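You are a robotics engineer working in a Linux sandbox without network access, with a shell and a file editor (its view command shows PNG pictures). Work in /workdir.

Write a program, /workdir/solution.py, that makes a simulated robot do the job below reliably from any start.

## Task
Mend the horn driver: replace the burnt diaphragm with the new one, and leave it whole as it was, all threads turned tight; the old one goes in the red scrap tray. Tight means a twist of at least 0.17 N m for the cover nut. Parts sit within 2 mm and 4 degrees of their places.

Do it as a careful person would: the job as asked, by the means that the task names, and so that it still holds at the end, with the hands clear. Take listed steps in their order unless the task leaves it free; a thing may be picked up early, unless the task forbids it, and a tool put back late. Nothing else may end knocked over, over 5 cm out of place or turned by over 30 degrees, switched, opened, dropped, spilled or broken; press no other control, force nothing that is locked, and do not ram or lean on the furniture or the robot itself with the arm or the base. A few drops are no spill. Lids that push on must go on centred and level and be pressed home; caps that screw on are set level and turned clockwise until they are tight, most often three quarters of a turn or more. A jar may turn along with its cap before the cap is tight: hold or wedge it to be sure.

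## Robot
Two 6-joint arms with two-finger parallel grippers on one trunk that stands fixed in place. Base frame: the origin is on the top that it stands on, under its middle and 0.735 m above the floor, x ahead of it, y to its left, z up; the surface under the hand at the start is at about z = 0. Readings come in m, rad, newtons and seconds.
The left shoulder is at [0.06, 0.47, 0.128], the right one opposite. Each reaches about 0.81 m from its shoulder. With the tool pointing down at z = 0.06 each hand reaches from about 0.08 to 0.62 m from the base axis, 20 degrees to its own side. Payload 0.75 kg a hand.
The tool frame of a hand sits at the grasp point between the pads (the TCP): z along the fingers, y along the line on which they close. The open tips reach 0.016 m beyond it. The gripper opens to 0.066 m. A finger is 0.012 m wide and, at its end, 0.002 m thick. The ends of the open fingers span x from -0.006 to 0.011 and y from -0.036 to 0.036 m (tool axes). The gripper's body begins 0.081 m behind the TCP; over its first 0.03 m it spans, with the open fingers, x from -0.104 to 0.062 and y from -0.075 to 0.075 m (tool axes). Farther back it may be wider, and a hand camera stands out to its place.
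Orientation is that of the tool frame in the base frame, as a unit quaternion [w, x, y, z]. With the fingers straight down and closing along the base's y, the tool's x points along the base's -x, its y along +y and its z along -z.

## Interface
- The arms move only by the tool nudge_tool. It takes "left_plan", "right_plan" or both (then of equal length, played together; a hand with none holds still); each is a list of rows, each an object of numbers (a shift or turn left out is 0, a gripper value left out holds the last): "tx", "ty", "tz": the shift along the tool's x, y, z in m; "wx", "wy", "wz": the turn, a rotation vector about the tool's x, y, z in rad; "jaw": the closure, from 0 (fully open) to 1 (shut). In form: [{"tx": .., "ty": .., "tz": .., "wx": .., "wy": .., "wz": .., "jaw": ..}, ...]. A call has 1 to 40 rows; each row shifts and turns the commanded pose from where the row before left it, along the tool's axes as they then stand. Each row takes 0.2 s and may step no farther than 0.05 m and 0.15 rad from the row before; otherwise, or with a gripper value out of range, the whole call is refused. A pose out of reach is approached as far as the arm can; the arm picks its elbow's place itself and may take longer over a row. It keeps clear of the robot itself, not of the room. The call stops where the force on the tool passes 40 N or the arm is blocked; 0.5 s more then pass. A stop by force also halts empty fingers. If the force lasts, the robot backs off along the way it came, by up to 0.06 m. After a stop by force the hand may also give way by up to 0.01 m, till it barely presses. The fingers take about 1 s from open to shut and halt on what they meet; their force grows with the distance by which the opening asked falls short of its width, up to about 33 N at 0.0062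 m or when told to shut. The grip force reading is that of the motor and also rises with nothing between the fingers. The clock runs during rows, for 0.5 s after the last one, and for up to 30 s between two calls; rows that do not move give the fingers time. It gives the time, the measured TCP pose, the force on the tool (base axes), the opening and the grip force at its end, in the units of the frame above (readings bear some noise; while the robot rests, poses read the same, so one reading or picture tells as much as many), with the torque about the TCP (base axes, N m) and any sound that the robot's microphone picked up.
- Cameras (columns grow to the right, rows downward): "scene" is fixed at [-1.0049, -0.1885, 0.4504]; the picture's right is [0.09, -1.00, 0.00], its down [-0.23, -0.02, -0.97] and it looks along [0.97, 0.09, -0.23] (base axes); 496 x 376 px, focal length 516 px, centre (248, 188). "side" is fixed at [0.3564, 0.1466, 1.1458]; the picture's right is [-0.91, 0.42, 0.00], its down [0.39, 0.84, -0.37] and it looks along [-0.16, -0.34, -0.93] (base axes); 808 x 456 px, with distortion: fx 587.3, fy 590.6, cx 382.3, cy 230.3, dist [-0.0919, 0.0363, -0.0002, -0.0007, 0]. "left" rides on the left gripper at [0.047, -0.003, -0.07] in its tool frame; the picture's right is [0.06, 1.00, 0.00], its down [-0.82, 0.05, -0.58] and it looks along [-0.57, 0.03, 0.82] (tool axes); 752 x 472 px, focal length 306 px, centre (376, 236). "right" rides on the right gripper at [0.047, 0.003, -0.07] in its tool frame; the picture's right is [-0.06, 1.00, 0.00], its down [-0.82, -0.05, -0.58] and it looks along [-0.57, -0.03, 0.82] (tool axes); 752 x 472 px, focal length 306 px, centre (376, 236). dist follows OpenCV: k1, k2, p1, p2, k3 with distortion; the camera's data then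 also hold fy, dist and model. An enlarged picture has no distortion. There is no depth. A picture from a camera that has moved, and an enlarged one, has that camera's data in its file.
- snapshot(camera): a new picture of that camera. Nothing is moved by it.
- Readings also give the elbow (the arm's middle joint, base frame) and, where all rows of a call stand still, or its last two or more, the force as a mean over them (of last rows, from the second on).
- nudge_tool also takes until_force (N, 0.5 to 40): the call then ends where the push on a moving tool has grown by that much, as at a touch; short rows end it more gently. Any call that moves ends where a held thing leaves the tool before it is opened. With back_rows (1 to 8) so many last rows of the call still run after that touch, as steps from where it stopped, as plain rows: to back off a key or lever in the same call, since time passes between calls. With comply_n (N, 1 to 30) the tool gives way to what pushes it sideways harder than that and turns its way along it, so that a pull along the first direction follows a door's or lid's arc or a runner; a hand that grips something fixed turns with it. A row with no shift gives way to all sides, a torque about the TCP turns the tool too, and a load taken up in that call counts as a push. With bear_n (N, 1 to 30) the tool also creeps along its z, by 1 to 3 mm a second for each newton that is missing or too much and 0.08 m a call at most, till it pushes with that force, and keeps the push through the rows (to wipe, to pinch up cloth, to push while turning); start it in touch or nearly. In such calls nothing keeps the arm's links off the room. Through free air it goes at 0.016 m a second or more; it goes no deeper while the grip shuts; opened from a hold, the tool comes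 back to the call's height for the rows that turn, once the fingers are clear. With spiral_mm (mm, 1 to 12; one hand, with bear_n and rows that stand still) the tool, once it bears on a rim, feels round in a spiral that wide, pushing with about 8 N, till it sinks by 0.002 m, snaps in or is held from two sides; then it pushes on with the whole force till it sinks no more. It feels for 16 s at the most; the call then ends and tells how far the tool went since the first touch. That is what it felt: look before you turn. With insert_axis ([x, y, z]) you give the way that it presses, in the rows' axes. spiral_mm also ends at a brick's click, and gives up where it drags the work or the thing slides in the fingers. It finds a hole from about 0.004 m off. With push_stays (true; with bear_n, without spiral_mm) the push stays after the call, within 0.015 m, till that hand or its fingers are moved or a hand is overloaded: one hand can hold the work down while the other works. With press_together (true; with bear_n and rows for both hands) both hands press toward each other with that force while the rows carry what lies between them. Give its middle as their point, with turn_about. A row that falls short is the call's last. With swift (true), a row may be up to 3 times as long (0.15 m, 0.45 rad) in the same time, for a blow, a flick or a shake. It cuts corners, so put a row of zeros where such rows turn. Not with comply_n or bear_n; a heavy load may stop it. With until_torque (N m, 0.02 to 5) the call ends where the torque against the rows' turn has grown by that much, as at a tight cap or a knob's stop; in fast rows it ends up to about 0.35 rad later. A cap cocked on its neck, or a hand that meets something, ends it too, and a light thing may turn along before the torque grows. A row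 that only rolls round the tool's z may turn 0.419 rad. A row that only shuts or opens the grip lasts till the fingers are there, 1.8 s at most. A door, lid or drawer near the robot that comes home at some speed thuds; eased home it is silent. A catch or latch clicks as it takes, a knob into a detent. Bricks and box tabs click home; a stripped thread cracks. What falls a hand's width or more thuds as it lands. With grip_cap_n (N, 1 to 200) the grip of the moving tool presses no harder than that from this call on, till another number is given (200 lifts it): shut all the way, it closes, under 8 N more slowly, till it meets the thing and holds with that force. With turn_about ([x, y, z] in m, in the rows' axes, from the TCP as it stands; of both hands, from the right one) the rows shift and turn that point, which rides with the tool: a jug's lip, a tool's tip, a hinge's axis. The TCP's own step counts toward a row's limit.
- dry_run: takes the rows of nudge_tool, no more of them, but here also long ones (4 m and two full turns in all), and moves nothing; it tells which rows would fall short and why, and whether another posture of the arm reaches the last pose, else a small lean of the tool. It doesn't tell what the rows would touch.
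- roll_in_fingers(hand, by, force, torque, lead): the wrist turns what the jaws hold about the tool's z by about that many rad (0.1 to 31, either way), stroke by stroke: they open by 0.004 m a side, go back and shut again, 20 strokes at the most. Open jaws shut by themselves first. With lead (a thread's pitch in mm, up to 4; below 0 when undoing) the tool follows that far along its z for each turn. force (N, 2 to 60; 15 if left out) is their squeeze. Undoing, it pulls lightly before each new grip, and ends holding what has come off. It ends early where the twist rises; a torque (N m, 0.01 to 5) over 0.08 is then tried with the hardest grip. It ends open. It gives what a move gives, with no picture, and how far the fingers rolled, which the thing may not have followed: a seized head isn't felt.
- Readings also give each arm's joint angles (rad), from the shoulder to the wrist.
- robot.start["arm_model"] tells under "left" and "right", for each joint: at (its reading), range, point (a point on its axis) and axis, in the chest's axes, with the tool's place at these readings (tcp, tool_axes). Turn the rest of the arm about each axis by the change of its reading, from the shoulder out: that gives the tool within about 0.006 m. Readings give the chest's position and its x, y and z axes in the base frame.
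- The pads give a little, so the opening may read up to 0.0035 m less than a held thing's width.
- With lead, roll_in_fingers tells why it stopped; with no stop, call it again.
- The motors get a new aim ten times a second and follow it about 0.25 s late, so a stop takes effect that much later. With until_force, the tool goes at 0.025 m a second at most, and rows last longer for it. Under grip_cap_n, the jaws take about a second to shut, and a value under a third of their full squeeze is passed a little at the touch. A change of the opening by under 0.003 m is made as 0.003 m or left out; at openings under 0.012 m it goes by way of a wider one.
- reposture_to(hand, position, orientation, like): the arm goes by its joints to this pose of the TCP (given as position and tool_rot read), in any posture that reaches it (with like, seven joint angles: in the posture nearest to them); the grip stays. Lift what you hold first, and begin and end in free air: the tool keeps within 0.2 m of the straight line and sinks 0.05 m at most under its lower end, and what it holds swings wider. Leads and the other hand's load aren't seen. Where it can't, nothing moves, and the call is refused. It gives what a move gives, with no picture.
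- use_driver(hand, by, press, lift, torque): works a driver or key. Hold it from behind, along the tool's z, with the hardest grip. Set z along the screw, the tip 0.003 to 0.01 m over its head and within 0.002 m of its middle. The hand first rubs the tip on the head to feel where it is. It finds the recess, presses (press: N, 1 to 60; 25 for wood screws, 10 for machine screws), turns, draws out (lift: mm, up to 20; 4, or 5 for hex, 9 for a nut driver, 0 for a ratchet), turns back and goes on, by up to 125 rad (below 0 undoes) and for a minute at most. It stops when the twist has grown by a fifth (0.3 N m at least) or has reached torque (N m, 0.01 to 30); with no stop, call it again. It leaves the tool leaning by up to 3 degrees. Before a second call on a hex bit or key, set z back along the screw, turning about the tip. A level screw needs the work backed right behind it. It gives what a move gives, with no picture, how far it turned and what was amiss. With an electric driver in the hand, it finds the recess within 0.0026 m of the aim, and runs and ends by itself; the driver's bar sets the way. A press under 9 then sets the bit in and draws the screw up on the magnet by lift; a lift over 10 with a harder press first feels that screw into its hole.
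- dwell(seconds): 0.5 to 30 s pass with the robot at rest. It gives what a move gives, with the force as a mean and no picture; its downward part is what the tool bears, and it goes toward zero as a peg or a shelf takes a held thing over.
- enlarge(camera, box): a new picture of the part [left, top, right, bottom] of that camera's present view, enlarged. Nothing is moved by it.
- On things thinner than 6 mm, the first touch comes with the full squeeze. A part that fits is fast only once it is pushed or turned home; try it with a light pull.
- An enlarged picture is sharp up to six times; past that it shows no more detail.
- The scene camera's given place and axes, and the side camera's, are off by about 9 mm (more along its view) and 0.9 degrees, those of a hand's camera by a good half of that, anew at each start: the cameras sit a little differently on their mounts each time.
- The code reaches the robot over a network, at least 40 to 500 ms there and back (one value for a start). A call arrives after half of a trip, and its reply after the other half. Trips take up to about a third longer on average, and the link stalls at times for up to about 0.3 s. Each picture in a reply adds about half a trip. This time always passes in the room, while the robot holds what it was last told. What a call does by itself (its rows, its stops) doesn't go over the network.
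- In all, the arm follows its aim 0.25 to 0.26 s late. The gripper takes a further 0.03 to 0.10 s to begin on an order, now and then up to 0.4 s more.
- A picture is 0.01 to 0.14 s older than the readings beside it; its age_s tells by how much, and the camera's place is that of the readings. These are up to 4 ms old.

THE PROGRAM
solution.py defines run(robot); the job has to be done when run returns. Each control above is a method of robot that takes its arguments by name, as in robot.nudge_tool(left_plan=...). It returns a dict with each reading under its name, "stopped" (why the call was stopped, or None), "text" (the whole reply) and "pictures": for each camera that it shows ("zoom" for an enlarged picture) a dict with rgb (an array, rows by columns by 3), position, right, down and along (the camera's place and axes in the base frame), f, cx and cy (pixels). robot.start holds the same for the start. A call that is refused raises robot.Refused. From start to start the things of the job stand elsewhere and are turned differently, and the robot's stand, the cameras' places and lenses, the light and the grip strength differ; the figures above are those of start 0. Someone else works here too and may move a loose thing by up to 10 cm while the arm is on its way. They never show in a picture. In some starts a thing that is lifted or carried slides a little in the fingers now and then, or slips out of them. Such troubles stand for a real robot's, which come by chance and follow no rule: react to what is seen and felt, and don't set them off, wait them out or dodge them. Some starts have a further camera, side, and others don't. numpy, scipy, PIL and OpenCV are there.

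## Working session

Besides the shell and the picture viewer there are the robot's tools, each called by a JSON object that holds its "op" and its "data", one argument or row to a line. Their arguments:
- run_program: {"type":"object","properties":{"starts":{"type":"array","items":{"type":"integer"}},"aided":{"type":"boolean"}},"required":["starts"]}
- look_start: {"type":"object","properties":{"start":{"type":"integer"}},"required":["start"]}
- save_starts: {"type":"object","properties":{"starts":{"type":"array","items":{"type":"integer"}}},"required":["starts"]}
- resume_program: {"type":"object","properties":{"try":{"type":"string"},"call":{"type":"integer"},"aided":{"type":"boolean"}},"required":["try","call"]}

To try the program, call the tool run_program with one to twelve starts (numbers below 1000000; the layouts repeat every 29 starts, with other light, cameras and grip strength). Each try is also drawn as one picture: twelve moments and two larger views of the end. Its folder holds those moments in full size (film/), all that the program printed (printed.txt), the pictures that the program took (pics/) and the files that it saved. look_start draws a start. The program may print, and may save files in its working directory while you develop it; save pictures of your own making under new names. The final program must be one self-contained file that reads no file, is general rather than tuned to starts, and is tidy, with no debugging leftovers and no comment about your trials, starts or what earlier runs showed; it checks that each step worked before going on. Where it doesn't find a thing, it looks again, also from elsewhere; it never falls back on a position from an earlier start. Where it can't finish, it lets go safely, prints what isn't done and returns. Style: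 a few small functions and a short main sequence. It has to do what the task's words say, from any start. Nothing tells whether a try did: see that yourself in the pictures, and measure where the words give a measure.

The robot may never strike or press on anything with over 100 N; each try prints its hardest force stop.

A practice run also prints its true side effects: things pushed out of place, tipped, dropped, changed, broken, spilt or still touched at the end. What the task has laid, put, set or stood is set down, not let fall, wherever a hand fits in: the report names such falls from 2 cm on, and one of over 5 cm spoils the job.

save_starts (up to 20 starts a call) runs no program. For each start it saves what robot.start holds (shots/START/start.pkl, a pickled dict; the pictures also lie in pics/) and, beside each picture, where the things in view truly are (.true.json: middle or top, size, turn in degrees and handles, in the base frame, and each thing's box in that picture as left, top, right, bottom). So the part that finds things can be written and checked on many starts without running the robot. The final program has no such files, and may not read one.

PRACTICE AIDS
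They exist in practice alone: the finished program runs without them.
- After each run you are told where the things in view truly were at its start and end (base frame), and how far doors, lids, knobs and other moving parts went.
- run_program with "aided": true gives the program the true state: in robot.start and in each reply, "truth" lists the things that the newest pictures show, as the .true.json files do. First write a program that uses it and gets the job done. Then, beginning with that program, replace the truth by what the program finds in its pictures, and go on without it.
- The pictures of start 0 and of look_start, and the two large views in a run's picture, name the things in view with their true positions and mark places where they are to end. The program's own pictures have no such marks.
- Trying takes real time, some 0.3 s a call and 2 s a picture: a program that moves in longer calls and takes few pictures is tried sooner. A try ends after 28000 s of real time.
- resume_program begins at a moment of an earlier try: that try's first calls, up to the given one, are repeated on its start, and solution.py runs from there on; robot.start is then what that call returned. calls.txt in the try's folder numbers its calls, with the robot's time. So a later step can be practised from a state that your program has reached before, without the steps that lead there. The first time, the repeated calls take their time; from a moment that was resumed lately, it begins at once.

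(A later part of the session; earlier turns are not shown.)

```bash
cd /workdir && cat src/a_core.py
```

```text
"""Mend a horn driver with the right hand: swap the burnt diaphragm for the new one.

The arm's readings are off by millimetres and degrees, so edge models of the fingers, the driver
and its parts are fitted to the hand camera's pictures, and the hand is steered by those fits.
Poses are 4 x 4 matrices in the base frame, lengths are in metres and angles in radians.
"""
from collections import namedtuple
from contextlib import suppress
from functools import cached_property, partial
from itertools import chain, islice
from operator import itemgetter

import cv2
import numpy as np
from numpy.linalg import inv, norm
from scipy.ndimage import distance_transform_edt
from scipy.spatial.transform import Rotation

MM, DEG, UP = 0.001, np.pi / 180, (0, 0, 1)


class Trouble(Exception):
    """A step did not work, and trying again did not help."""


class Slipped(Trouble):
    """A part is not, or not squarely, where it should be: in the fingers or where they put it."""


# ---------------------------------------------------------------- geometry

def pose(place=(0, 0, 0), turn=(0, 0, 0)):
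    result = np.eye(4)
    result[:3, :3], result[:3, 3] = Rotation.from_rotvec(turn).as_matrix(), place
    return result


def yawed(place, yaw):
    return pose(place, (0, 0, yaw))


def hand_down(place, yaw):
    """The tool pointing straight down, its camera looking the way of yaw."""
    return yawed(place, yaw) @ pose(turn=(0, np.pi, 0))


def yaw_of(frame):
    return np.arctan2(-frame[0, 1], frame[1, 1])


def bearing(vector):
    return np.arctan2(vector[1], vector[0])


def wrap(angle):
    return (angle + np.pi) % (2 * np.pi) - np.pi


def moved(frame, step):
    """The frame shifted by step[:3] and turned about its origin by step[3:], in the outer axes."""
    result = pose(turn=step[3:]) @ frame
    result[:3, 3] = frame[:3, 3] + step[:3]
    return result


def raised(frame, height):
    return pose((0, 0, height)) @ frame


def step_between(start, end):
    return np.r_[end[:3, 3] - start[:3, 3], Rotation.from_matrix(end[:3, :3] @ start[:3, :3].T).as_rotvec()]


def offset(frame, place):
    """How far the frame lies beside the place and how far above it."""
    return norm((frame - place)[:2, 3]), (frame - place)[2, 3]


def tilt(frame):
    return np.arccos(frame[2, 2].clip(-1, 1))


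def carried(frame, points):
    return np.asarray(points) @ frame[:3, :3].T + frame[:3, 3]


def spread(flat, up, lean, yaw):
    """Standard deviations of a pose: level and upright in mm, lean and yaw in degrees."""
    return np.array([flat * MM, flat * MM, up * MM, lean * DEG, lean * DEG, yaw * DEG])


def grid(flat, up, pitch):
    """Shifts of up to flat to the sides and up to up in height, the latter twice as far apart."""
    sides, heights = [np.arange(-(size // step), size // step + 1) * step
                      for size, step in ((flat, pitch), (up, 2 * pitch))]
    return np.stack(np.meshgrid(sides, sides, heights), -1).reshape(-1, 3)


def turns(axis, reach, pitch):
    """Turns about the axis by up to so many degrees either way."""
    return [pose(turn=np.multiply(axis, angle * DEG)) for angle in np.arange(-reach, reach + 1, pitch)]


def tumbles(pitch):
    """Turns that point the z axis every way, about so many degrees apart."""
    return [yawed((0, 0, 0), yaw) @ pose(turn=(0, lean, 0)) for lean in np.arange(0, 181, pitch) * DEG
            for yaw in np.linspace(-np.pi, np.pi, int(360 / pitch * np.sin(lean)) + 1, endpoint=False)]


# ---------------------------------------------------------------- shapes, measured in mm

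# edges: rows of a point and its tangent; solids: upright cylinders (x, y, radius, foot, top);
# barrel: whether the first of these is truly round, so that its flanks show as edges
Shape = namedtuple("Shape", "edges solids barrel", defaults=[False])


def rim(radius, z, x=0, count=48):
    angles = (np.arange(count) + 0.5) * 2 * np.pi / count
    cos, sin = np.cos(angles), np.sin(angles)
    return np.c_[x + radius * cos, radius * sin, z + 0 * cos, -sin, cos, 0 * cos]


def line(start, end, count):
    start, way = np.array(start), np.subtract(end, start)
    shares = (np.arange(count)[:, None] + 0.5) / count
    return np.c_[start + shares * way, np.tile(way / norm(way), (count, 1))]


def polygon(radius, z, count):
    corners = rim(radius, z, count=count)[:, :3]
    return np.vstack([line(start, end, 4) for start, end in zip(corners, np.roll(corners, 1, 0))])


def mirrored(*edges):
    """These edges with their mirror images in x and in y."""
    return np.vstack([edge * ((x, y, 1) * 2) for edge in edges for x in (1, -1) for y in (1, -1)])


def shape(edges, solids=(), barrel=False):
    return Shape(np.vstack(edges) * MM, np.reshape(solids, (-1, 5)) * MM, barrel)


def flanks(solid, eye):
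    """The edges along a cylinder about the z axis as seen from this point, the more the longer they look."""
    _, _, radius, foot, top = solid
    aside = norm(eye[:2])
    angles = bearing(eye) + np.arccos(radius / max(aside, radius)) * np.array([1, -1])
    heights = np.linspace(foot, top, 2 + int(20 * max(aside - radius, 0) / norm(eye) * (top - foot) / radius))[1:-1]
    return np.reshape([(radius * np.cos(angle), radius * np.sin(angle), z, 0, 0, MM)
                       for angle in angles for z in heights], (-1, 6))


def placed(model, frame):
    """The shape at this frame; solids that lean give way to upright ones around them."""
    x, y, radius, foot, top = model.solids.T
    middles, half = carried(frame, np.c_[x, y, (foot + top) / 2]), (top - foot) / 2
    rise = half * abs(frame[2, 2]) + radius * np.sin(tilt(frame))
    return Shape(np.c_[carried(frame, model.edges[:, :3]), model.edges[:, 3:] @ frame[:3, :3].T],
                 np.c_[middles[:, :2], np.hypot(radius, half * np.sin(tilt(frame))), middles[:, 2:] + np.c_[-rise, rise]])


def joined(*models):
    return Shape(np.vstack([model.edges for model in models]), np.vstack([model.solids for model in models]))


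def finger_shape(gap):
    y = gap / MM / 2 - 0.1
    edges = np.vstack([line((6.7, y, 16), (0.1, y, 16.1), 10),
                       line((-2.3, y + 0.2, 14.1), (-19.43, y + 4.99, -33), 24),
                       line((8.64, y + 2.11, 14.8), (13.17, y + 12.25, -8), 20)])
    return shape([edges, edges * ((1, -1, 1) * 2)])


def finger_hull(gap, side):
    corners = [(8.4, 0, 16), (8.4, 1.6, 16), (-1.6, 0, 16), (-27, 7, -54), (-19, 50, -54), (20, 40, -43),
               (16.5, 20, -25)]
    return (np.array(corners) * MM + (0, gap / 2, 0)) * (1, side, 1)


def hand_underside(gap):
    """Points all over the lower face of the fingers, the camera and the gripper's body, in the tool frame."""
    steps = [((-2, 9), gap / MM / 2 + 2, 16), ((-10, 13), gap / MM / 2 + 12, -8), ((-17, 17), gap / MM / 2 + 20, -25),
             ((-22, 20), gap / MM / 2 + 40, -43), ((30, 66), 22, -62), ((-40, 40), 75, -81), ((-104, 62), 45, -81)]
    return np.array([(x, y, z) for ends, half, z in steps
                     for x in np.linspace(*ends, 2 + (ends[1] - ends[0]) // 20)
                     for y in (np.linspace(-half, half, 5) if z < -50 else (-half, half))]) * MM


BODY = shape([rim(56.04, 60, count=96), rim(60, 21.2, count=60), rim(2, 73.9, 44, 8), rim(2, 73.9, -44, 8),
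              rim(4.8, 6.8, 80, 8), rim(4.8, 6.8, -80, 8),
              mirrored(line((67.7, 16, 4.8), (67.7, 58, 4.8), 10), line((0, 61.8, 4.8), (64, 61.8, 4.8), 13),
                       line((89.9, 0, 3.4), (89.9, 10, 3.4), 2), line((70, 12.1, 3.4), (88, 12.1, 3.4), 4))],
             [(0, 0, 59.5, 22, 43), (0, 0, 55.8, 5, 60), (0, 0, 91, 0, 3.4)])
COVER = shape([rim(16.04, 26.4), rim(25.96, 26), rim(29, 23), rim(29, 0), rim(26, 0),
               *[rim(3.9, z, x, 8) for x in (-44, 44) for z in (0, 6)],
               mirrored(*[line((31, 10.9, z), (53, 10.9, z), 8) for z in (0.5, 6)],
                        *[line((54, 0, z), (54, 9, z), 3) for z in (0.3, 5.8)])],
              [(0, 0, 29, 0, 23), (0, 0, 26, 0, 26)] + [(x, 0, 11, 0.3, 6) for x in (-43, -32, 32, 43)], True)
NUT = shape([rim(3.17, 13, count=24), polygon(12.55, 13, 12), polygon(12.55, 4.4, 12),
             rim(6.7, 0, count=16), rim(3, 0, count=24)], [(0, 0, 12.4, 4.4, 13), (0, 0, 6.5, 0, 13)], True)
DIAPHRAGM = shape([rim(20, 15.75), rim(25, 15.1), rim(25, 7.3), rim(17.1, 0)],
                  [(0, 0, 25, 7.3, 15.1), (0, 0, 17, 0, 15), (0, 0, 12, 15, 22)], True)
TRAY = shape([mirrored(line((69, 0, 30), (69, 48, 30), 12), line((0, 59, 30), (58, 59, 30), 14))],
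             [(x, y, 40, 0, 30) for x in (-38, 0, 38) for y in (-27, 27)])
STAND = shape([np.zeros((0, 6))], [(0, 0, 50, 0, 60), (0, 0, 33, 0, 110), (-25, 0, 30, 0, 170), (-60, 0, 40, 0, 400)])

# where the parts belong on the driver
HALF_TURN = yawed((0, 0, 0), np.pi)
DIAPHRAGM_SEAT, COVER_SEAT = pose((0, 0, 53 * MM)), pose((0, 0, 60 * MM))
NUT_SEATS = [turn @ pose((-44 * MM, 0, 66 * MM)) for turn in (np.eye(4), HALF_TURN)]
DRIVER = joined(BODY, placed(COVER, COVER_SEAT), *[placed(NUT, seat) for seat in NUT_SEATS])


def is_red(red, green, blue):
    return red > 1.3 * np.maximum(green, blue)


def is_blue(red, green, blue):
    return (blue > 1.4 * red) & (blue > 1.1 * green)


def is_brown(red, green, blue):
    return (red > 0.98 * green) & (red > blue)


def is_table(red, green, blue):
    return (green > 1.13 * red + 2) & (green > 0.95 * blue)


def is_metal(red, green, blue):
    return ~is_table(red, green, blue)


class Part:
    """A thing on the bench, painted in a colour along a ring (radius and height), and where it was last seen.

    The fingers take it across width, their ends at grip over its foot; it looks the same after a turn by period.
    """

    def __init__(self, name, model, colour, ring, period, width=0, grip=0):
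        self.name, self.model, self.colour, self.paint = name, model, colour, rim(*ring, count=12)[:, :3] * MM
        self.period, self.width, self.grip = period, width * MM, grip * MM
        self.place = self.seat = None

    @property
    def radius(self):
        return max(norm(self.model.solids[:, :2], axis=1) + self.model.solids[:, 2])

    @property
    def spins(self):
        return turns(UP, self.period // 2, 3)

    @cached_property
    def core(self):
        """The shape without what sticks out of the round part that the fingers take."""
        near = norm(self.model.edges[:, :2], axis=1) < self.width / 2 + MM
        return self.model._replace(edges=self.model.edges[near][::2]) if self.width else self.model

    def lying(self, attitude, spot):
        """The pose in which the part, turned like this, has its middle over the spot and rests on it."""
        top = self.model.solids[:, 4].max()
        lowest = carried(attitude, np.r_[self.core.edges[:, :3], [(0, 0, 0), (0, 0, top)]])[:, 2].min()
        return pose(spot - np.r_[attitude[:2, 2] * top / 2, lowest]) @ attitude

    @property
    def sits(self):
        if self.seat is None or self.place is None:
            return False
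        beside, above = offset(self.place, self.seat)
        return beside < 2 * MM and abs(above) < 1.5 * MM and tilt(self.place) < 4 * DEG


# ---------------------------------------------------------------- pictures

class View:
    """A picture, with the camera's pose and a mask of what the fingers and their load hide."""

    def __init__(self, picture):
        self.rgb, self.focal = picture["rgb"], picture["f"]
        self.middle = np.array([picture["cx"], picture["cy"]]) - 0.5
        axes = np.c_[picture["right"], picture["down"], picture["along"]]
        self.camera = pose(picture["position"], Rotation.from_matrix(axes).as_rotvec())
        self.masked = np.zeros(self.rgb.shape[:2], np.uint8)

    def shrunk(self, scale):
        small = View.__new__(View)
        small.rgb, small.masked = [cv2.resize(image, None, fx=scale, fy=scale, interpolation=cv2.INTER_AREA)
                                   for image in (self.rgb, self.masked)]
        small.focal, small.middle, small.camera = self.focal * scale, (self.middle + 0.5) * scale - 0.5, self.camera
        return small

    @cached_property
    def slopes(self):
        smooth = cv2.GaussianBlur(self.rgb.astype(np.float32), (0, 0), 0.7)
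        return cv2.Sobel(smooth, -1, 1, 0) / 8, cv2.Sobel(smooth, -1, 0, 1) / 8

    @cached_property
    def grain(self):
        """Cosine and sine of twice the direction across the edge at each pixel, fading where there is none."""
        x, y = self.slopes
        xx, xy, yy = [cv2.GaussianBlur((a * b).sum(2), (0, 0), 1.5) for a, b in ((x, x), (x, y), (y, y))]
        return np.dstack([xx - yy, 2 * xy]) * ((self.masked == 0) / (xx + yy + 30))[..., None]

    def scale(self, point):
        """Pixels to the metre at this point."""
        return self.focal / max(carried(inv(self.camera), point)[2], 30 * MM)

    def pixels(self, points):
        local = carried(inv(self.camera), points)
        return local[..., :2] / np.maximum(local[..., 2:], MM) * self.focal + self.middle

    def mask(self, points, margin=4):
        hull = cv2.convexHull(self.pixels(points).clip(-20000, 20000).round().astype(np.int32))
        cv2.fillPoly(self.masked, [hull], 1)
        cv2.polylines(self.masked, [hull], True, 1, 2 * margin)
        vars(self).pop("grain", None)

    def sample(self, image, pixels):
        """Which of the pixels show the bench, and the image's values there."""
        inside = ((pixels > 4) & (pixels < np.array(self.masked.shape[::-1]) - 5)).all(-1)
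        columns, rows = np.moveaxis(np.where(inside[..., None], pixels, 0).round().astype(int), -1, 0)
        return inside & (self.masked[rows, columns] == 0), image[rows, columns]

    def coloured(self, colour, points):
        """Which of the points are shown, and which are shown in this colour."""
        shown, rgb = self.sample(cv2.blur(self.rgb, (3, 3)), self.pixels(points))
        return shown, shown & colour(*np.moveaxis(rgb.astype(float), -1, 0))

    def unhidden(self, model, frame):
        """The model's edges that its solids do not hide."""
        eye = (self.camera - frame)[:3, 3] @ frame[:3, :3]
        edges = np.r_[model.edges, flanks(model.solids[0], eye)] if model.barrel else model.edges
        solids = model.solids[:, None] + np.array([0, 0, -0.4, 0.2, -0.2]) * MM
        rays, offsets = eye - edges[:, :3], edges[:, :2] - solids[..., :2]
        enter, leave = np.sort([(solids[..., end] - edges[:, 2]) / rays[:, 2] for end in (3, 4)], 0).clip(0, 1)
        nearest = (-(offsets * rays[:, :2]).sum(2) / (rays[:, :2] ** 2).sum(1)).clip(enter, leave)
        hidden = (enter < leave) & (norm(offsets + nearest[..., None] * rays[:, :2], axis=2) < solids[..., 2])
        return edges[~hidden.any(0)]

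    def project(self, edges, frame):
        """The edges' pixels and their normals in the picture."""
        pixels = self.pixels(carried(frame, edges[:, :3]))
        along = self.pixels(carried(frame, edges[:, :3] + 0.1 * edges[:, 3:])) - pixels
        return pixels, along[:, ::-1] * (1, -1) / (norm(along, axis=1, keepdims=True) + 1e-12)

    def outline(self, model, frame):
        """The model's edge points that can be seen, with their pixels and normals."""
        edges = self.unhidden(model, frame)
        pixels, normals = self.project(edges, frame)
        shown, _ = self.sample(self.masked, pixels)
        return edges[shown, :3], pixels[shown], normals[shown]

    def edges_near(self, pixels, normals, reach):
        """How far along each normal the likeliest edge lies, and a weight from its contrast."""
        offsets = np.arange(-2 * reach - 1, 2 * reach + 1.01, 0.5)
        tangents = normals[:, ::-1] * (1, -1)
        tracks = [(pixels + k * tangents)[:, None] + offsets[:, None] * normals[:, None] for k in (-1, 0, 1)]
        x, y = [sum(cv2.remap(slope, track.astype(np.float32), None, cv2.INTER_CUBIC) for track in tracks) / 3
                for slope in self.slopes]
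        across, along = [norm(x * way[:, None, :1] + y * way[:, None, 1:], axis=2) for way in (normals, tangents)]
        before, here, after = across[:, :-2], across[:, 1:-1], across[:, 2:]
        peaks = (here > before) & (here >= after) & (here > 2 * along[:, 1:-1]) & (here > 2.5)
        merit = peaks * np.sqrt(here) * np.exp(-0.5 * (offsets[1:-1] / reach) ** 2)
        best = np.arange(len(pixels)), merit.argmax(1)
        bend = np.minimum(before[best] - 2 * here[best] + after[best], -1e-6)
        distances = offsets[1:-1][best[1]] + peaks[best] * 0.25 * (before[best] - after[best]) / bend
        return distances, peaks[best] * np.minimum(here[best] / 15, 1)

    def merit(self, model, frame):
        """The share of the model's whole outline that lies on edges, in the direction where it is least."""
        pixels, normals = self.project(self.unhidden(model, frame), frame)
        distances, weights = self.edges_near(pixels, normals, 1)
        matched = self.sample(self.masked, pixels)[0] & (abs(distances) < 0.8) & (weights > 0)
        counts = (normals @ rim(1, 0, count=12)[:, :2].T) ** 2
        return (matched @ counts / counts.sum(0)).min()

    def best_shift(self, model, frame, shifts):
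        """How well the model's outline lies along edges at the best of these shifts of the frame, and that pose."""
        edges = self.unhidden(model, frame)
        x, y = self.project(edges, frame)[1].T
        points, moves = np.float32(carried(inv(self.camera) @ frame, edges[:, :3])), np.float32(shifts @ self.camera[:3, :3])
        right, down, along = points.T[:, None] + moves.T[..., None]
        zoom, middle = np.float32(self.focal) / along.clip(np.float32(MM)), np.float32(self.middle)
        grain = cv2.remap(self.grain, right * zoom + middle[0], down * zoom + middle[1], cv2.INTER_NEAREST)
        pattern = np.float32(np.c_[x * x - y * y, 2 * x * y])
        pattern -= pattern.mean(0)                        # so that a mere straight edge scores nothing
        scores = grain.reshape(len(shifts), -1) @ pattern.ravel() / norm(pattern)
        return scores.max(), pose(shifts[scores.argmax()]) @ frame

    def search(self, model, frames, shifts):
        batches = np.array_split(shifts, len(shifts) // 5000 + 1)
        return max((self.best_shift(model, frame, batch) for frame in frames for batch in batches), key=itemgetter(0))[1]

    def locate(self, model, guess, flat, up, sigma, spins=(np.eye(4),)):
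        """Search within so many mm of the guess and fit the model there; give the share that matches and the pose."""
        pitch = 2.5 * norm((guess - self.camera)[:3, 3]) / self.focal
        start = self.search(model, [guess], grid(flat * MM, up * MM, pitch))
        start = self.search(model, [start @ spin for spin in spins], grid(pitch, 0, pitch))
        return fit([self], model, start, start, sigma)


def fit(views, model, frame, prior, sigma, reaches=(4, 3, 2, 2, 1.5, 1)):
    """Draw the model onto the views' edges; give the share of its outline that matches, and its pose."""
    for reach in reaches:
        matches = []
        for view in views:
            points, pixels, normals = view.outline(model, frame)
            if len(points) < 24:
                return 0.0, frame
            distances, weights = view.edges_near(pixels, normals, reach)
            matches.append((view, points, pixels + distances[:, None] * normals, normals, weights))
        weights = np.concatenate([match[-1] for match in matches])

        def misses(trial):
            return np.concatenate([((view.pixels(carried(trial, points)) - found) * normals).sum(1)
                                   for view, points, found, normals, _ in matches])

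        for _ in range(3):
            miss = misses(frame)
            slope = np.array([misses(moved(frame, 1e-6 * way)) - miss for way in np.eye(6)]) / 1e-6
            weighted = slope * weights / (1 + (2 * miss / reach) ** 2)
            pull = weighted @ miss + step_between(prior, frame) / sigma ** 2
            frame = moved(frame, -np.linalg.solve(weighted @ slope.T + np.diag(sigma ** -2.0), pull))
    return np.mean((abs(miss) < 0.8) & (weights > 0)), frame
```

```bash
cd /workdir && cat src/b_hand.py
```

```text
# ---------------------------------------------------------------- the arm

OPEN = 66 * MM
TIP = 16 * MM                                             # from the TCP to the fingers' ends
AXES = ("tx", "ty", "tz", "wx", "wy", "wz")
JOINTS = [0, 1, 3, 4, 5, 6]
SLACK = np.array([1, 11, 6, 1, 2, 2]) * 0.001             # how far each joint trails its aim as a rule
FRICTION = np.array([3, 12, 10, 4, 5, 6]) * 0.001         # and how far at most
NIMBLE = [1, 3, 4, 5]                                     # of these joints, the shoulder and the wrist's three


class Hand:
    """The right arm and its camera. Poses are true ones, as far as the last sight of the driver tells."""

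    def __init__(self, robot):
        self.robot, self.reply = robot, robot.start
        self.error, self.lag = np.zeros(6), np.zeros(6)
        self.mount = inv(self.reading) @ View(robot.start["pictures"]["right"]).camera
        self.shoulder = np.array(robot.start["arm_model"]["right"]["point"][0][:2])

    @property
    def reading(self):
        w, x, y, z = self.reply["right_tool_rot"]
        return pose(self.reply["right_position"], Rotation.from_quat([x, y, z, w]).as_rotvec())

    @property
    def pose(self):
        return moved(self.reading, self.error)

    @property
    def gap(self):
        return self.reply["right_finger_gap"]

    @property
    def twist(self):
        """The torque that holds the hand back from turning clockwise."""
        return self.reply["right_ft_torque"][2]

    def wrist(self, tool):
        """The angle of the last joint with the tool pointing down at this pose."""
        return wrap(bearing(tool[:2, 3] - self.shoulder) - yaw_of(tool))

    def jacobian(self):
        model, links, axes, points = self.robot.start["arm_model"]["right"], np.eye(4), [], []
        for joint in JOINTS:
            axis, point = np.array(model["axis"][joint]), np.array(model["point"][joint])
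            axes.append(links[:3, :3] @ axis)
            points.append(carried(links, point))
            angle = self.reply["right_joint angles"][joint] - model["at"][joint]
            links = links @ pose(point, axis * angle) @ pose(-point)
        return np.c_[np.cross(axes, carried(links, model["tcp"]) - np.array(points)), axes].T

    def play(self, rows, touching=False, **options):
        """Play rows of the tool's steps and keep count of the joints' lag; give the reason of a stop."""
        aim = self.reading
        for row in rows:
            step = [row.get(name, 0) for name in AXES]
            aim = aim @ pose(step[:3], step[3:])
        plan = [{name: float(value) for name, value in row.items()} for row in rows]
        self.reply = self.robot.nudge_tool(right_plan=plan, **options)
        self.lag = self.lag + np.linalg.solve(self.jacobian(), step_between(self.reading, aim))
        if not touching:
            self.lag = self.lag.clip(-FRICTION, FRICTION)
        if self.reply["stopped"]:
            self.lag = np.zeros(6)
        return self.reply["stopped"]

    def shift(self, step, pace=25 * MM, **options):
        """Take up the joints' slack, then shift and turn the aim by this step in the base's axes."""
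        jacobian = self.jacobian()
        slack = jacobian @ (SLACK * np.tanh(np.linalg.solve(jacobian, step) / 0.0015) - self.lag)
        count = int(np.clip(np.ceil(max(norm(step[:3]) / pace, norm(step[3:]) / 0.14)), 1, 39))
        rows, frame = [], self.reading
        for part in [slack / max(1, norm(slack[:3]) / 0.04, norm(slack[3:]) / 0.1)] + [step / count] * count:
            rows.append(dict(zip(AXES, np.r_[part[:3] @ frame[:3, :3], part[3:] @ frame[:3, :3]])))
            frame = moved(frame, part)
        return self.play(rows, **options)

    def toward(self, goal, **options):
        return self.shift(step_between(self.pose, goal), **options)

    def eased(self, goal, frame=None):
        """The step that brings the tool, or a frame riding on it, to a goal close by, letting it lean a little.

        Base and elbow stick and slip by millimetres, so only the shoulder and the wrist take part.
        """
        jacobian, frame = self.jacobian()[:, NIMBLE], self.pose if frame is None else frame
        effect = np.r_[jacobian[:3] + np.cross(jacobian[3:].T, (frame - self.pose)[:3, 3]).T, jacobian[5:]]
        return jacobian @ np.linalg.solve(effect, step_between(frame, goal)[[0, 1, 2, 5]])

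    def near(self, goal, distance, turn=1.5 * DEG):
        miss = step_between(self.pose, goal)
        return norm(miss[:3] * (1, 1, 0.7)) < distance and norm(miss[3:5]) < 2.5 * DEG and abs(miss[5]) < turn

    def go(self, goal, within=3 * MM, **options):
        """Move through free air until the hand is this near to the goal, or as near as a few tries bring it."""
        for _ in range(4):
            if self.near(goal, within):
                return
            step = self.eased(goal) if self.near(goal, 5 * MM, np.pi) else step_between(self.pose, goal)
            self.check(self.shift(step, **options))
        if norm((goal - self.pose)[:3, 3]) > 15 * MM:
            raise Trouble("the hand does not get where it should")

    def check(self, stopped):
        if stopped:
            raise Slipped("the part slipped out") if "left the tool" in stopped else Trouble("the hand met something")

    def rise(self, height, **options):
        self.check(self.toward(raised(self.pose, height), **options))

    def crossing(self, goal):
        """The level step to above or below the goal, turning the way that the wrist allows."""
        swing = wrap(bearing(goal[:2, 3] - self.shoulder) - bearing(self.pose[:2, 3] - self.shoulder))
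        turn = swing + self.reply["right_joint angles"][6] - self.wrist(goal)
        return np.r_[(goal - self.pose)[:2, 3], 0, 0, 0, turn + wrap(yaw_of(goal) - yaw_of(self.pose) - turn)]

    def travel(self, goal, height):
        """Rise to this height, cross to above the goal and sink to it."""
        above = raised(goal, max(height - goal[2, 3], 0))
        if offset(self.pose, goal)[0] > 20 * MM or abs(self.crossing(goal)[5]) > 20 * DEG:
            if self.pose[2, 3] < above[2, 3] - 5 * MM:
                self.rise(above[2, 3] - self.pose[2, 3])
            self.check(self.shift(self.crossing(goal) + np.r_[0, 0, above[2, 3] - self.pose[2, 3], 0, 0, 0]))
            self.go(above, 8 * MM)
        self.go(goal, pace=15 * MM)

    def jaws(self, gap):
        self.play([{"jaw": 1 - min(gap / OPEN, 1)}], touching=True)

    def look(self, box=None):
        """A picture from the hand, or an enlarged part of it."""
        if box:
            view = View(self.robot.enlarge(camera="right", box=box)["pictures"]["zoom"])
        else:
            view = View(self.robot.snapshot(camera="right")["pictures"]["right"])
        view.camera = self.pose @ self.mount
        for side in (1, -1):
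            view.mask(carried(self.pose, finger_hull(self.gap, side)))
        return view

    def calibrate(self):
        """Find how the camera truly sits on the hand, from the open fingers in its pictures."""
        fingers, given, whole = finger_shape(OPEN), inv(self.mount), self.look()
        corners = whole.pixels(carried(self.pose, [(15 * MM, -50 * MM, TIP), (-20 * MM, 50 * MM, 0)]))
        views = [whole, self.look([int(side) for side in corners.ravel()])]
        for view in views:
            view.camera, view.masked[:] = np.eye(4), 0
        sigma = spread(4, 8, 0.7, 0.7)
        _, tool = fit([whole], fingers, whole.search(fingers, [given], grid(10 * MM, 18 * MM, 0.6 * MM)), given, sigma)
        match, tool = fit(views, fingers, tool, given, sigma, (3, 2, 1.5, 1))
        if match > 0.7:
            self.mount = inv(tool)
        return match > 0.7

    def correct(self, view, seen, true):
        """A fixed thing was just seen at one pose and is known to be at another: mend the hand's pose by it."""
        self.error = step_between(self.reading, true @ inv(seen) @ self.pose)
        view.camera = self.pose @ self.mount
```

```bash
cd /workdir && cat src/c_bench.py
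```

```text
# ---------------------------------------------------------------- what is where

CARRY, HIGH = 125 * MM, 310 * MM                          # heights that clear the driver, and the leaflet too
LOOKOUTS = [(0.13, -0.2), (0.15, -0.36), (0.28, -0.2), (0.3, -0.4), (0.22, -0.02), (0, -0.25)]
CELL = 5 * MM
CELLS = grid(0.6, 0, CELL).reshape(-1, round(len(grid(0.6, 0, CELL)) ** 0.5), 3)


def cells_of(points):
    columns, rows = np.moveaxis(((points - CELLS[0, 0]) / CELL).round().astype(int)[..., :2], -1, 0)
    return rows.clip(0, len(CELLS) - 1), columns.clip(0, len(CELLS) - 1)


def relief(solids):
    """The height of these solids over each cell of the table."""
    heights = np.zeros(CELLS.shape[:2])
    for x, y, radius, _, top in solids:
        heights = np.maximum(heights, top * (norm(CELLS[..., :2] - (x, y), axis=2) < radius))
    return heights


class Bench:
    """The driver, its parts and the room around them, as the hand's camera has seen them."""

    def __init__(self, hand):
        self.hand, self.held, self.grasp, self.askew = hand, None, None, False
        self.driver = Part("driver", DRIVER, is_red, (10, 86), 180)
        self.tray = Part("scrap tray", TRAY, is_red, (42, 10), 180)
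        self.cover = Part("cover", COVER, is_metal, (20, 20), 180, 58, 10)
        self.old = Part("burnt diaphragm", DIAPHRAGM, is_brown, (22.5, 15), 0, 50, 10.5)
        self.new = Part("new diaphragm", DIAPHRAGM, is_blue, (22.5, 15), 0, 50, 10.5)
        self.nuts = [Part(f"{which} nut", NUT, is_metal, (8, 13), 30, 24.2, 4) for which in ("first", "second")]
        self.parts = [self.tray, self.cover, self.old, self.new, *self.nuts]
        self.clutter = np.zeros(CELLS.shape[:2])

    @property
    def load(self):
        """The pose of the held part."""
        return self.hand.pose @ self.grasp

    def over_driver(self, frame):
        return offset(frame, self.driver.place)[0] < 60 * MM

    def solids(self, without=()):
        """The solids of the driver's body and of the parts that lie about."""
        things = [(part.model, part.place) for part in self.parts if part not in (*without, self.held)]
        things = [placed(*thing) for thing in [(BODY, self.driver.place), *things] if thing[1] is not None]
        return np.vstack([STAND.solids[:0]] + [thing.solids for thing in things])

    def look(self):
        """A picture, by which the grasp on a held part and, over the driver, the hand's pose are mended."""
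        view = self.hand.look()
        if self.held:
            self.check_grasp(view)
        if self.over_driver(self.hand.pose) and not self.sight_driver(view):
            raise Trouble("the driver is not to be seen under the hand")
        return view

    def check_grasp(self, view):
        part, guess = self.held, self.load
        if self.hand.gap < part.width - 8 * MM:
            raise Slipped(f"the {part.name} slipped out")
        spins = turns(UP, min(part.period // 2, 15), 3)
        match, seen = view.locate(part.model, guess, 4, 4, spread(5, 5, 3, 2), spins)
        for lean in turns(inv(self.grasp)[:3, 1], 32, 8) if match < 0.65 else ():
            trial = view.locate(part.model, guess @ lean, 12, 10, spread(10, 10, 6, 2), spins)
            match, seen = trial if trial[0] > match + 0.05 else (match, seen)
        if match > 0.45:
            self.grasp = inv(self.hand.pose) @ seen
        self.askew = match <= 0.45 or tilt(hand_down((0, 0, 0), 0) @ self.grasp) > 12 * DEG
        for x, _, radius, foot, top in part.model.solids:
            view.mask(carried(seen, np.vstack([rim(radius, z, x, 16)[:, :3] for z in (foot, top)])), 7)

    def sight_driver(self, view):
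        """Mend the hand's pose by the driver's body, which is bolted down; tell whether it was seen."""
        place = self.driver.place
        body = Shape(BODY.edges, placed(Shape(BODY.edges, self.solids()), inv(place)).solids)
        match, seen = view.locate(body, place, 4, 2, spread(3, 3, 0.7, 0.7))
        if match < 0.85:
            wide = view.locate(body, place, 24, 10, spread(15, 10, 3, 3), turns(UP, 6, 2))
            match, seen = wide if wide[0] > match + 0.05 else (match, seen)
        if match > 0.55:
            self.hand.correct(view, seen, place)
        return match > 0.55

    def sees(self, part, view, reach):
        """Tell whether the part is within so many mm of its place, and note where it is."""
        match, seen = view.locate(part.model, part.place, reach, min(reach, 6), spread(reach, 5, 2, 2), part.spins)
        shown, painted = view.coloured(part.colour, carried(seen, part.paint))
        found = match > (0.5 if part is self.cover else 0.6) and painted.sum() >= 0.6 * shown.sum()
        if found:
            part.place = seen
        return found

    def footing(self, part, places):
        """How high the part would stand at these places."""
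        return relief(self.solids([part, *[other for other in self.parts if not other.sits]]))[cells_of(places)]

    def candidates(self, part, view):
        """Places on the table or the driver that show the part's colour amid bare table or known things."""
        places = grid(0.35, 0, max(part.width / 16, 1.5 * MM) if part.width else 2.5 * MM) + (*view.camera[:2, 3], 0)
        places[:, 2] = self.footing(part, places)
        places = places[view.coloured(part.colour, places[:, None] + part.paint)[1].mean(1) > 0.45]
        sighted = Shape(np.c_[places + (0, 0, part.paint[0, 2]), places], self.solids([part]))
        places = view.unhidden(sighted, np.eye(4))[:, 3:]
        around = places[:, None] + rim(part.radius + 12 * MM, 0, count=12)[:, :3]
        shown, bare = view.coloured(is_table, around)
        known = shown & (relief(self.solids([part]))[cells_of(around)] > 0)
        return places[(bare | known).sum(1) > 0.4 * shown.sum(1)]

    def hunches(self, part, view):
        """Rough poses of the part at its candidate places, the likeliest first, each with a small picture."""
        places = self.candidates(part, view)
        keys = places[:, :2] // (30 * MM) @ (1000, 1)
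        tiles = [places[keys == key] for key in np.unique(keys)]

        def trials(spots, pitch, pixels):
            middle = spots.mean(0)
            small = view.shrunk(min(pixels / (part.width or part.radius) / view.scale(middle), 1))
            return [(*small.best_shift(part.core, part.lying(attitude, middle), spots - middle), small)
                    for attitude in (tumbles(pitch) if part.width else turns(UP, 90, pitch / 3))]

        tiles.sort(key=lambda spots: -max(trial[0] for trial in trials(spots[::2], 45, 20)))
        found = sorted(chain(*[trials(spots, 15, 32) for spots in tiles[:8]]), key=itemgetter(0), reverse=True)
        while found:
            _, best, small = found[0]
            yield best, small
            found = [other for other in found
                     if offset(other[1], best)[0] > part.radius or other[1][:3, 2] @ best[:3, 2] < 0.85]

    def sightings(self, part, view, depth):
        """Merit and pose of the best few fits of the part anywhere in the picture, its height known to so many mm."""
        twins = [nut.place for nut in self.nuts if part in self.nuts and nut is not part]
        sigma = spread(20, depth, 8 if part.width else 4, 4)
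        for guess, small in islice(self.hunches(part, view), 12 if part.width else 4):
            _, seen = small.locate(part.model, guess, 3, depth, sigma, part.spins)
            _, seen = view.locate(part.model, seen, 2, 0, sigma, part.spins)
            if abs(offset(seen, guess)[1]) < (depth + 12) * MM and all(offset(seen, twin)[0] > 15 * MM for twin in twins):
                yield view.merit(part.model, seen), seen

    def spot(self, part, views, depth=6):
        """The part's likeliest pose in these pictures, or None; the better it shows, the fewer of them are used."""
        merit, best = 0.48, None
        for count, view in enumerate(views):
            merit, best = max([(merit, best), *self.sightings(part, view, depth)], key=itemgetter(0))
            if best is not None and merit > 0.75 - 0.1 * count:
                break
        return best

    def viewpoints(self, middle, height, back):
        """Pictures of the bench around this pose, looking each way from so far back."""
        for yaw in yaw_of(self.hand.pose) + np.arange(6) * 60 * DEG:
            goal = hand_down(carried(yawed((*middle[:2, 3], height), yaw), (-back, 0, 0)), yaw)
            if self.reachable(goal) and self.crowding(self.ground(), goal, OPEN) == 0:
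                self.travel(goal)
                view = self.hand.look()
                self.sight_driver(view)
                yield view

    def find(self, part, views=()):
        """Look for a part in these pictures and then from elsewhere, and note where it is."""
        last = self.driver.place if part.place is None else part.place
        rounds = [self.viewpoints(last, *ring) for ring in ((0.18, 0.07), (HIGH, 0.07), (HIGH, -0.08))]
        seen = self.spot(part, chain(views, *rounds))
        if seen is None:
            raise Trouble(f"the {part.name} is not to be found")
        yaw = yaw_of(last) + wrap(2 * (yaw_of(seen) - yaw_of(last))) / 2
        part.place = yawed((*seen[:2, 3], self.footing(part, seen[:3, 3])), yaw)

    def find_driver(self):
        calibrated = False
        self.hand.jaws(OPEN)
        for lookout in LOOKOUTS:
            self.hand.travel(hand_down((*lookout, HIGH), 0), HIGH)
            calibrated = calibrated or self.hand.calibrate()
            view = self.hand.look()
            seen = self.spot(self.driver, [view], 20) if calibrated else None
            if seen is not None:
                self.driver.place = yawed((*seen[:2, 3], 0), yaw_of(seen))
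                return self.hand.correct(view, seen, self.driver.place)
        raise Trouble("the driver is not to be found")

    def square_up(self):
        """Place the driver by two sights of it from apart, since positions read truer than angles."""
        place, read, local = self.driver.place, [], []
        yaw = bearing(place[:2, 3] - self.hand.shoulder)
        for back in (180 * MM, 30 * MM):
            self.hand.travel(hand_down(carried(yawed((*place[:2, 3], HIGH), yaw), (-back, 0, 0)), yaw), HIGH)
            view = self.hand.look()
            if not self.sight_driver(view):
                raise Trouble("the driver is not to be seen again")
            read.append(self.hand.reading[:3, 3])
            local.append(carried(inv(place), self.hand.pose[:3, 3]))
        yaw = bearing(read[1] - read[0]) - bearing(local[1] - local[0])
        self.driver.place = yawed((*carried(yawed(read[1], yaw), -local[1])[:2], 0), yaw)
        self.hand.correct(view, place, self.driver.place)

    def survey(self):
        """Find the driver, the new diaphragm and the tray, and map whatever else stands on the table."""
        self.find_driver()
        self.square_up()
        for part, seat in zip((self.old, self.cover, *self.nuts), (DIAPHRAGM_SEAT, COVER_SEAT, *NUT_SEATS)):
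            part.place, part.seat = self.driver.place @ seat, self.driver.place @ seat
        self.new.seat = self.old.seat
        views = list(self.viewpoints(self.driver.place, HIGH, 70 * MM))
        self.map_clutter(views)
        for part in (self.new, self.tray):
            self.find(part, views)
        self.map_clutter(views)

    def map_clutter(self, views):
        """Take what is neither bare table nor a known thing for something tall with steep sides."""
        shown, bare = np.any([view.coloured(is_table, CELLS) for view in views], 0)
        known = relief(np.vstack([self.solids(), STAND.solids])) > 0
        free = bare | (distance_transform_edt(~known) * CELL < 20 * MM)
        taken = cv2.morphologyEx((shown & ~free).astype(np.uint8), cv2.MORPH_OPEN, np.ones((3, 3))) > 0
        taken = distance_transform_edt(~taken) < distance_transform_edt(~free)
        self.clutter = np.minimum(distance_transform_edt(taken) * CELL * 3, HIGH - 40 * MM)

    def ground(self, without=()):
        return np.maximum(self.clutter, relief(np.vstack([self.solids(without), STAND.solids])))

    def crowding(self, ground, tool, gap):
        """How deep the hand at this pose would dip into things, the more so the nearer to them it is."""
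        points = carried(tool, hand_underside(gap))
        ring = rim(1, 0, count=8)[:, :3]
        return sum(weight * (ground[cells_of(points[:, None] + margin * ring)] - points[:, 2:]).clip(0).mean()
                   for margin, weight in ((3 * MM, 30), (10 * MM, 5), (20 * MM, 1)))

    def travel(self, goal):
        """Go to the goal by the lowest way that has room."""
        ground, start, step = self.ground(), self.hand.pose, self.hand.crossing(goal)

        def cost(height):
            way = [raised(moved(start, share * step), height - start[2, 3]) for share in np.linspace(0, 1, 12)]
            return sum(self.crowding(ground, tool, self.hand.gap) for tool in way) + 0.01 * height
        self.hand.travel(goal, min(np.linspace(CARRY, HIGH, 6), key=cost))

    def reachable(self, tool):
        return 0.17 < norm(tool[:2, 3] - self.hand.shoulder) < 0.52 and abs(self.hand.wrist(tool)) < 2.8 \
            and norm(tool[:2, 3]) > 60 * MM

    def roomiest(self, place, yaws, gap, liked, without):
        """Of these yaws of the hand at this place, the one with most room, and else the nearest to the liked one."""
        ground = self.ground([without])

        def cost(yaw):
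            tool = hand_down(place, yaw)
            return (abs(self.hand.wrist(tool)) > 2.8) + self.crowding(ground, tool, gap) + 1e-5 * abs(wrap(yaw - liked))
        return min(yaws, key=cost)

    def free_spot(self, part, yaw):
        """The nearest place on the table with room for the part and for the hand that sets it down."""
        ground = self.ground()
        room = distance_transform_edt(ground == 0) * CELL - part.radius
        costs = norm(CELLS[..., :2] - self.hand.pose[:2, 3], axis=2) + 6 * (35 * MM - room).clip(0)
        spots = CELLS.reshape(-1, 3)[costs.ravel().argsort()[:600:3]]

        def cost(spot):
            tool = hand_down(spot + (0, 0, part.grip + TIP), yaw)
            return costs[cells_of(spot)] + 100 * self.crowding(ground, tool, part.width + 12 * MM) \
                + (not self.reachable(tool))
        return min(spots, key=cost)
```

```bash
cd /workdir && cat src/d_job.py
```

```text
# ---------------------------------------------------------------- taking and setting down

def opening(part):
    return min(part.width + 12 * MM, OPEN)


def grip_pose(part, yaw, height=0):
    return hand_down(part.place[:3, 3] + (0, 0, height + part.grip + TIP), yaw)


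def grip_yaw(bench, part):
    """On the driver the fingers close across the line of the studs; elsewhere wherever they have most room."""
    if bench.over_driver(part.place):
        yaws = yaw_of(bench.driver.place) + np.array([0, np.pi])
    else:
        yaws = yaw_of(part.place) + np.arange(0, 360, part.period or 15) * DEG
    return bench.roomiest(grip_pose(part, 0)[:3, 3], yaws, opening(part), yaw_of(bench.hand.pose), part)


def reach_for(bench, part):
    """Put the open fingers around the part, sighting it on the way down and finding it anew if it has gone."""
    hand = bench.hand
    hand.jaws(opening(part))
    for _ in range(5):
        yaw = grip_yaw(bench, part)
        bench.travel(grip_pose(part, yaw, 40 * MM))
        for height, reach in ((18 * MM, 15), (0, 5), (0, 4)):
            view = bench.look()
            if not bench.sees(part, view, reach):
                break
            hand.go(grip_pose(part, yaw, height), 3 * MM if height else 0.8 * MM, pace=6 * MM)
        else:
            return
        hand.go(grip_pose(part, yaw, 60 * MM))
        bench.find(part, [bench.look()])
    raise Trouble(f"the {part.name} cannot be reached")


def grip(bench, part):
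    hand = bench.hand
    hand.jaws(0)
    if abs(hand.gap - part.width) > 4 * MM:
        raise Slipped(f"the {part.name} is not between the fingers")
    bench.held, bench.grasp = part, inv(hand.pose) @ part.place


def note_seat(part):
    """Keep where a seated part is seen, so that the camera's bias cancels when it is put back."""
    if part.sits:
        part.seat[:3, 3] += (part.place - part.seat)[:3, 3].clip(-0.8 * MM, 0.8 * MM)


def take(bench, part):
    reach_for(bench, part)
    note_seat(part)
    grip(bench, part)
    bench.hand.rise(20 * MM, pace=4 * MM)
    bench.look()


def holding(bench, place, height=0):
    """The hand's pose that holds its part so high over this place."""
    return raised(place, height) @ inv(bench.grasp)


def facing(bench, spot, yaw):
    """The held part standing level on this spot, turned as it is when the hand has this yaw."""
    return yawed(spot, yaw - yaw_of(inv(bench.grasp)))


def release(bench, gap):
    bench.held.place, bench.held = bench.load, None
    bench.hand.jaws(gap)


def set_down(bench, place):
    """Stand the held part on this place below the hand, and see that it stays."""
    hand, part = bench.hand, bench.held
    hand.go(holding(bench, place, 8 * MM), pace=10 * MM)
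    bench.look()
    hand.toward(holding(bench, place, -1.5 * MM), pace=2 * MM, touching=True)
    release(bench, opening(part))
    hand.rise(40 * MM, pace=8 * MM)
    if not bench.sees(part, bench.look(), 6):
        raise Slipped(f"the {part.name} did not stay where it was put")


def park(bench):
    yaw = yaw_of(bench.hand.pose)
    place = facing(bench, bench.free_spot(bench.held, yaw), yaw)
    bench.travel(holding(bench, place, 30 * MM))
    set_down(bench, place)


def scrap(bench):
    hand, tray = bench.hand, bench.tray
    for _ in range(4):
        yaws = yaw_of(tray.place) + np.array([0.5, -0.5]) * np.pi
        yaw = bench.roomiest(tray.place[:3, 3] + (0, 0, 30 * MM), yaws, OPEN, yaw_of(hand.pose), tray)
        bench.travel(holding(bench, facing(bench, tray.place[:3, 3], yaw), 70 * MM))
        view = bench.look()
        if bench.sees(tray, view, 15):
            return set_down(bench, facing(bench, tray.place[:3, 3] + (0, 0, 4 * MM), yaw))
        bench.find(tray, [view])
    raise Trouble("the scrap tray cannot be reached")


def sight_load(bench):
    bench.look()
    if bench.askew:
        raise Slipped(f"the {bench.held.name} sits askew in the fingers")


def sink(bench, place, lead_in):
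    """Lower the held part in short steps, centring it by sight before each; tell whether it got down."""
    hand, heights = bench.hand, [np.inf, np.inf]
    for _ in range(24):
        sight_load(bench)
        beside, above = offset(bench.load, place)
        print('      sink', fmt(step_between(place, bench.load)), hand.reply['right_ft_force'], hand.lag * 1e3)
        if above < 0.8 * MM:
            return beside < 1.5 * MM
        if beside < 0.7 * MM or not lead_in < above < lead_in + 6 * MM:
            if heights[-2] - above < 1 * MM:
                break
            heights.append(above)
            above = max(above - 4 * MM, -1 * MM)
        hand.check(hand.shift(hand.eased(raised(place, above), bench.load), pace=2 * MM))
    return False


def lower_onto(bench, place, lead_in):
    """Bring the held part down onto its place on the driver; lift it again if it lands beside."""
    hand = bench.hand
    for _ in range(4):
        bench.travel(holding(bench, place, lead_in + 16 * MM))
        sight_load(bench)
        way_up = hand.eased(raised(hand.pose, lead_in + 7 * MM))
        hand.go(moved(holding(bench, place), way_up), pace=3 * MM)
        if sink(bench, place, lead_in):
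            return
    raise Trouble(f"the {bench.held.name} does not go onto its seat")


def install(bench, lead_in):
    """Seat the held part on the driver, let go and see that it sits."""
    part, spot = bench.held, bench.held.seat[:3, 3]
    yaws = yaw_of(holding(bench, part.seat) if part.period else part.seat) + np.array([0, np.pi])
    yaw = bench.roomiest(spot + (0, 0, 25 * MM), yaws, bench.hand.gap, yaws[0], None)
    lower_onto(bench, facing(bench, spot, yaw), lead_in)
    release(bench, opening(part))
    bench.hand.rise(25 * MM, pace=6 * MM)
    if not (bench.sees(part, bench.look(), 6) and part.sits):
        raise Slipped(f"the {part.name} does not sit on its seat")


# ---------------------------------------------------------------- the nuts

PITCH, THREAD = 1 * MM, 6 * MM                            # a nut rises so far in a turn, and until it is free
SWING, NUT_GAP = 30 * DEG, 33 * MM                        # the fingers' room beside the cover
TWIST = 0.26                                              # N m beyond the wrist's friction, well over the 0.17 asked


def stroke(way):
    """Rows that turn a nut by a sixth of a turn, clockwise for way 1, and bring the open fingers back."""
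    turn = [{"wz": way * SWING / 1.5, "tz": way * PITCH / 18}] * 3
    return [{"jaw": 1}, *turn, {}, {"jaw": 1 - NUT_GAP / OPEN}] + [{"wz": -way * SWING / 1.5}] * 3


def nut_yaw(bench, nut):
    """The middle of the hand's swing at this nut: camera outward, unless the wrist would run out."""
    yaws = yaw_of(nut.seat) + np.array([0, np.pi])
    return min(yaws, key=lambda yaw: max(abs(bench.hand.wrist(hand_down(nut.seat[:3, 3], yaw))) + SWING, 2.8))


def gauge(bench, nut):
    """How high the nut stands over its seat."""
    for reach in (4, 8):
        if bench.sees(nut, bench.look(), reach) and offset(nut.place, nut.seat)[0] < 3 * MM:
            return offset(nut.place, nut.seat)[1]
    raise Slipped(f"the {nut.name} is not on its stud")


def straddle(bench, nut, swing):
    goal = grip_pose(nut, nut_yaw(bench, nut) + swing)
    if not bench.hand.near(goal, 1.5 * MM, 3 * DEG):
        bench.hand.go(goal, 0.8 * MM, pace=6 * MM)


def spin(bench, nut, way, count):
    """Turn the nut by so many strokes, and give its height then."""
    straddle(bench, nut, way * SWING)
    bench.hand.check(bench.hand.play(stroke(way) * count))
    return gauge(bench, nut)


def unscrew(bench, nut):
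    """Undo the nut by a good turn more than it takes to rise off its thread, and lift it from the stud."""
    hand, yaw = bench.hand, nut_yaw(bench, nut) + SWING
    hand.jaws(NUT_GAP)
    bench.travel(grip_pose(nut, yaw, 50 * MM))
    for height in (16 * MM, 0):
        bench.look()
        hand.go(grip_pose(nut, yaw, height), 3 * MM if height else 1.5 * MM, pace=6 * MM)
    gauge(bench, nut)
    note_seat(nut)
    if not any(spin(bench, nut, -1, 4) > THREAD - 0.6 * PITCH for _ in range(14)):
        raise Trouble(f"the {nut.name} does not come undone")
    for _ in range(2):
        spin(bench, nut, -1, 4)
    straddle(bench, nut, -SWING)
    grip(bench, nut)
    hand.play([{"wz": -SWING / 1.5}] * 3, touching=True)
    hand.check(hand.shift(hand.eased(raised(hand.pose, 8 * MM)), pace=2 * MM))
    hand.rise(12 * MM, pace=4 * MM)
    bench.look()


def screw_on(bench):
    """Set the held nut on its stud, run it nearly down and tighten it."""
    hand, nut = bench.hand, bench.held
    lower_onto(bench, facing(bench, nut.seat[:3, 3] + (0, 0, THREAD), nut_yaw(bench, nut) + SWING), 2 * MM)
    hand.play([{"wz": SWING / 1.5}] * 3, touching=True)
    release(bench, NUT_GAP)
    height = gauge(bench, nut)
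    for _ in range(14):
        count = min(4, int(6 * (height / PITCH - 0.5)))
        if count < 1:
            return tighten(bench, nut)
        height = spin(bench, nut, 1, count)
    raise Trouble(f"the {nut.name} does not run down")


def twist_after(hand, turn):
    hand.play([{"wz": turn}], touching=True)
    return hand.twist


def tighten(bench, nut):
    """Turn on by feel, in smaller steps once the nut bites, until it holds against the full twist."""
    hand, end = bench.hand, nut_yaw(bench, nut) - SWING
    for _ in range(12):
        straddle(bench, nut, SWING + 4 * DEG)
        friction = np.mean([twist_after(hand, 1.5 * DEG) for _ in range(5)][1:])
        hand.jaws(0)
        felt = [0, 0]
        while np.mean(felt[-2:]) < TWIST and wrap(yaw_of(hand.pose) - end) > 4 * DEG and len(felt) < 40:
            felt.append(twist_after(hand, (2 if felt[-1] > 0.07 else 7) * DEG) - friction)
        print('felt', round(friction, 3), np.array(felt))
        hand.jaws(NUT_GAP)
        if abs(gauge(bench, nut)) < 0.7 * MM and np.mean(felt[-2:]) >= TWIST:
            return hand.rise(40 * MM, pace=8 * MM)
    raise Trouble(f"the {nut.name} does not get tight")


# ---------------------------------------------------------------- the job

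def fetch(bench, part):
    on_stud = part in bench.nuts and offset(part.place, part.seat)[0] < 3 * MM
    (unscrew if on_stud else take)(bench, part)


def recover(bench, part):
    """Set down a part that sits badly in the fingers, or find one that has left them."""
    hand = bench.hand
    if bench.held and hand.gap > part.width / 2:
        return park(bench)
    if bench.held and hand.pose[2, 3] > part.place[2, 3] + 70 * MM or offset(hand.pose, part.place)[0] > 20 * MM:
        part.place = yawed((*hand.pose[:2, 3], 0), yaw_of(part.place))
    bench.held = None
    hand.rise(max(CARRY - hand.pose[2, 3], 0))
    hand.jaws(OPEN)
    view = bench.look()
    if not bench.sees(part, view, 15):
        bench.find(part, [view])


def move(bench, part, deliver):
    """Fetch a part and deliver it; if it slips on the way, take it up again."""
    for attempt in range(6):
        try:
            if attempt:
                recover(bench, part)
            fetch(bench, part)
            return deliver(bench)
        except Slipped as slip:
            print(slip)
    raise Trouble(f"the {part.name} keeps slipping")


def withdraw(bench):
    """Set down what is still held and take the hand clear."""
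    hand = bench.hand
    with suppress(Trouble):
        if bench.held:
            park(bench)
    if bench.held:
        hand.toward(raised(hand.pose, -hand.pose[2, 3]), pace=10 * MM, until_force=10)
        release(bench, opening(bench.held))
    hand.toward(raised(hand.pose, 0.22 - min(hand.pose[2, 3], 0.22)))


def steps(bench):
    moves = [(f"take off the {nut.name}", nut, park) for nut in bench.nuts]
    moves += [("take off the cover", bench.cover, park),
              ("scrap the burnt diaphragm", bench.old, scrap),
              ("fit the new diaphragm", bench.new, partial(install, lead_in=7 * MM)),
              ("put the cover on", bench.cover, partial(install, lead_in=14 * MM))]
    moves += [(f"tighten the {nut.name}", nut, screw_on) for nut in bench.nuts]
    return [("find the parts", bench.survey), *[(name, partial(move, bench, *how)) for name, *how in moves]]


def run(robot):
    bench = Bench(Hand(robot))
    todo = steps(bench)
    try:
        while todo:
            todo[0][1]()
            todo.pop(0)
        print("The driver is mended.")
    except (Trouble, robot.Refused) as trouble:
        print(f"Gave up, because {trouble}. Not done: {', '.join(name for name, _ in todo)}.")
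    withdraw(bench)
```

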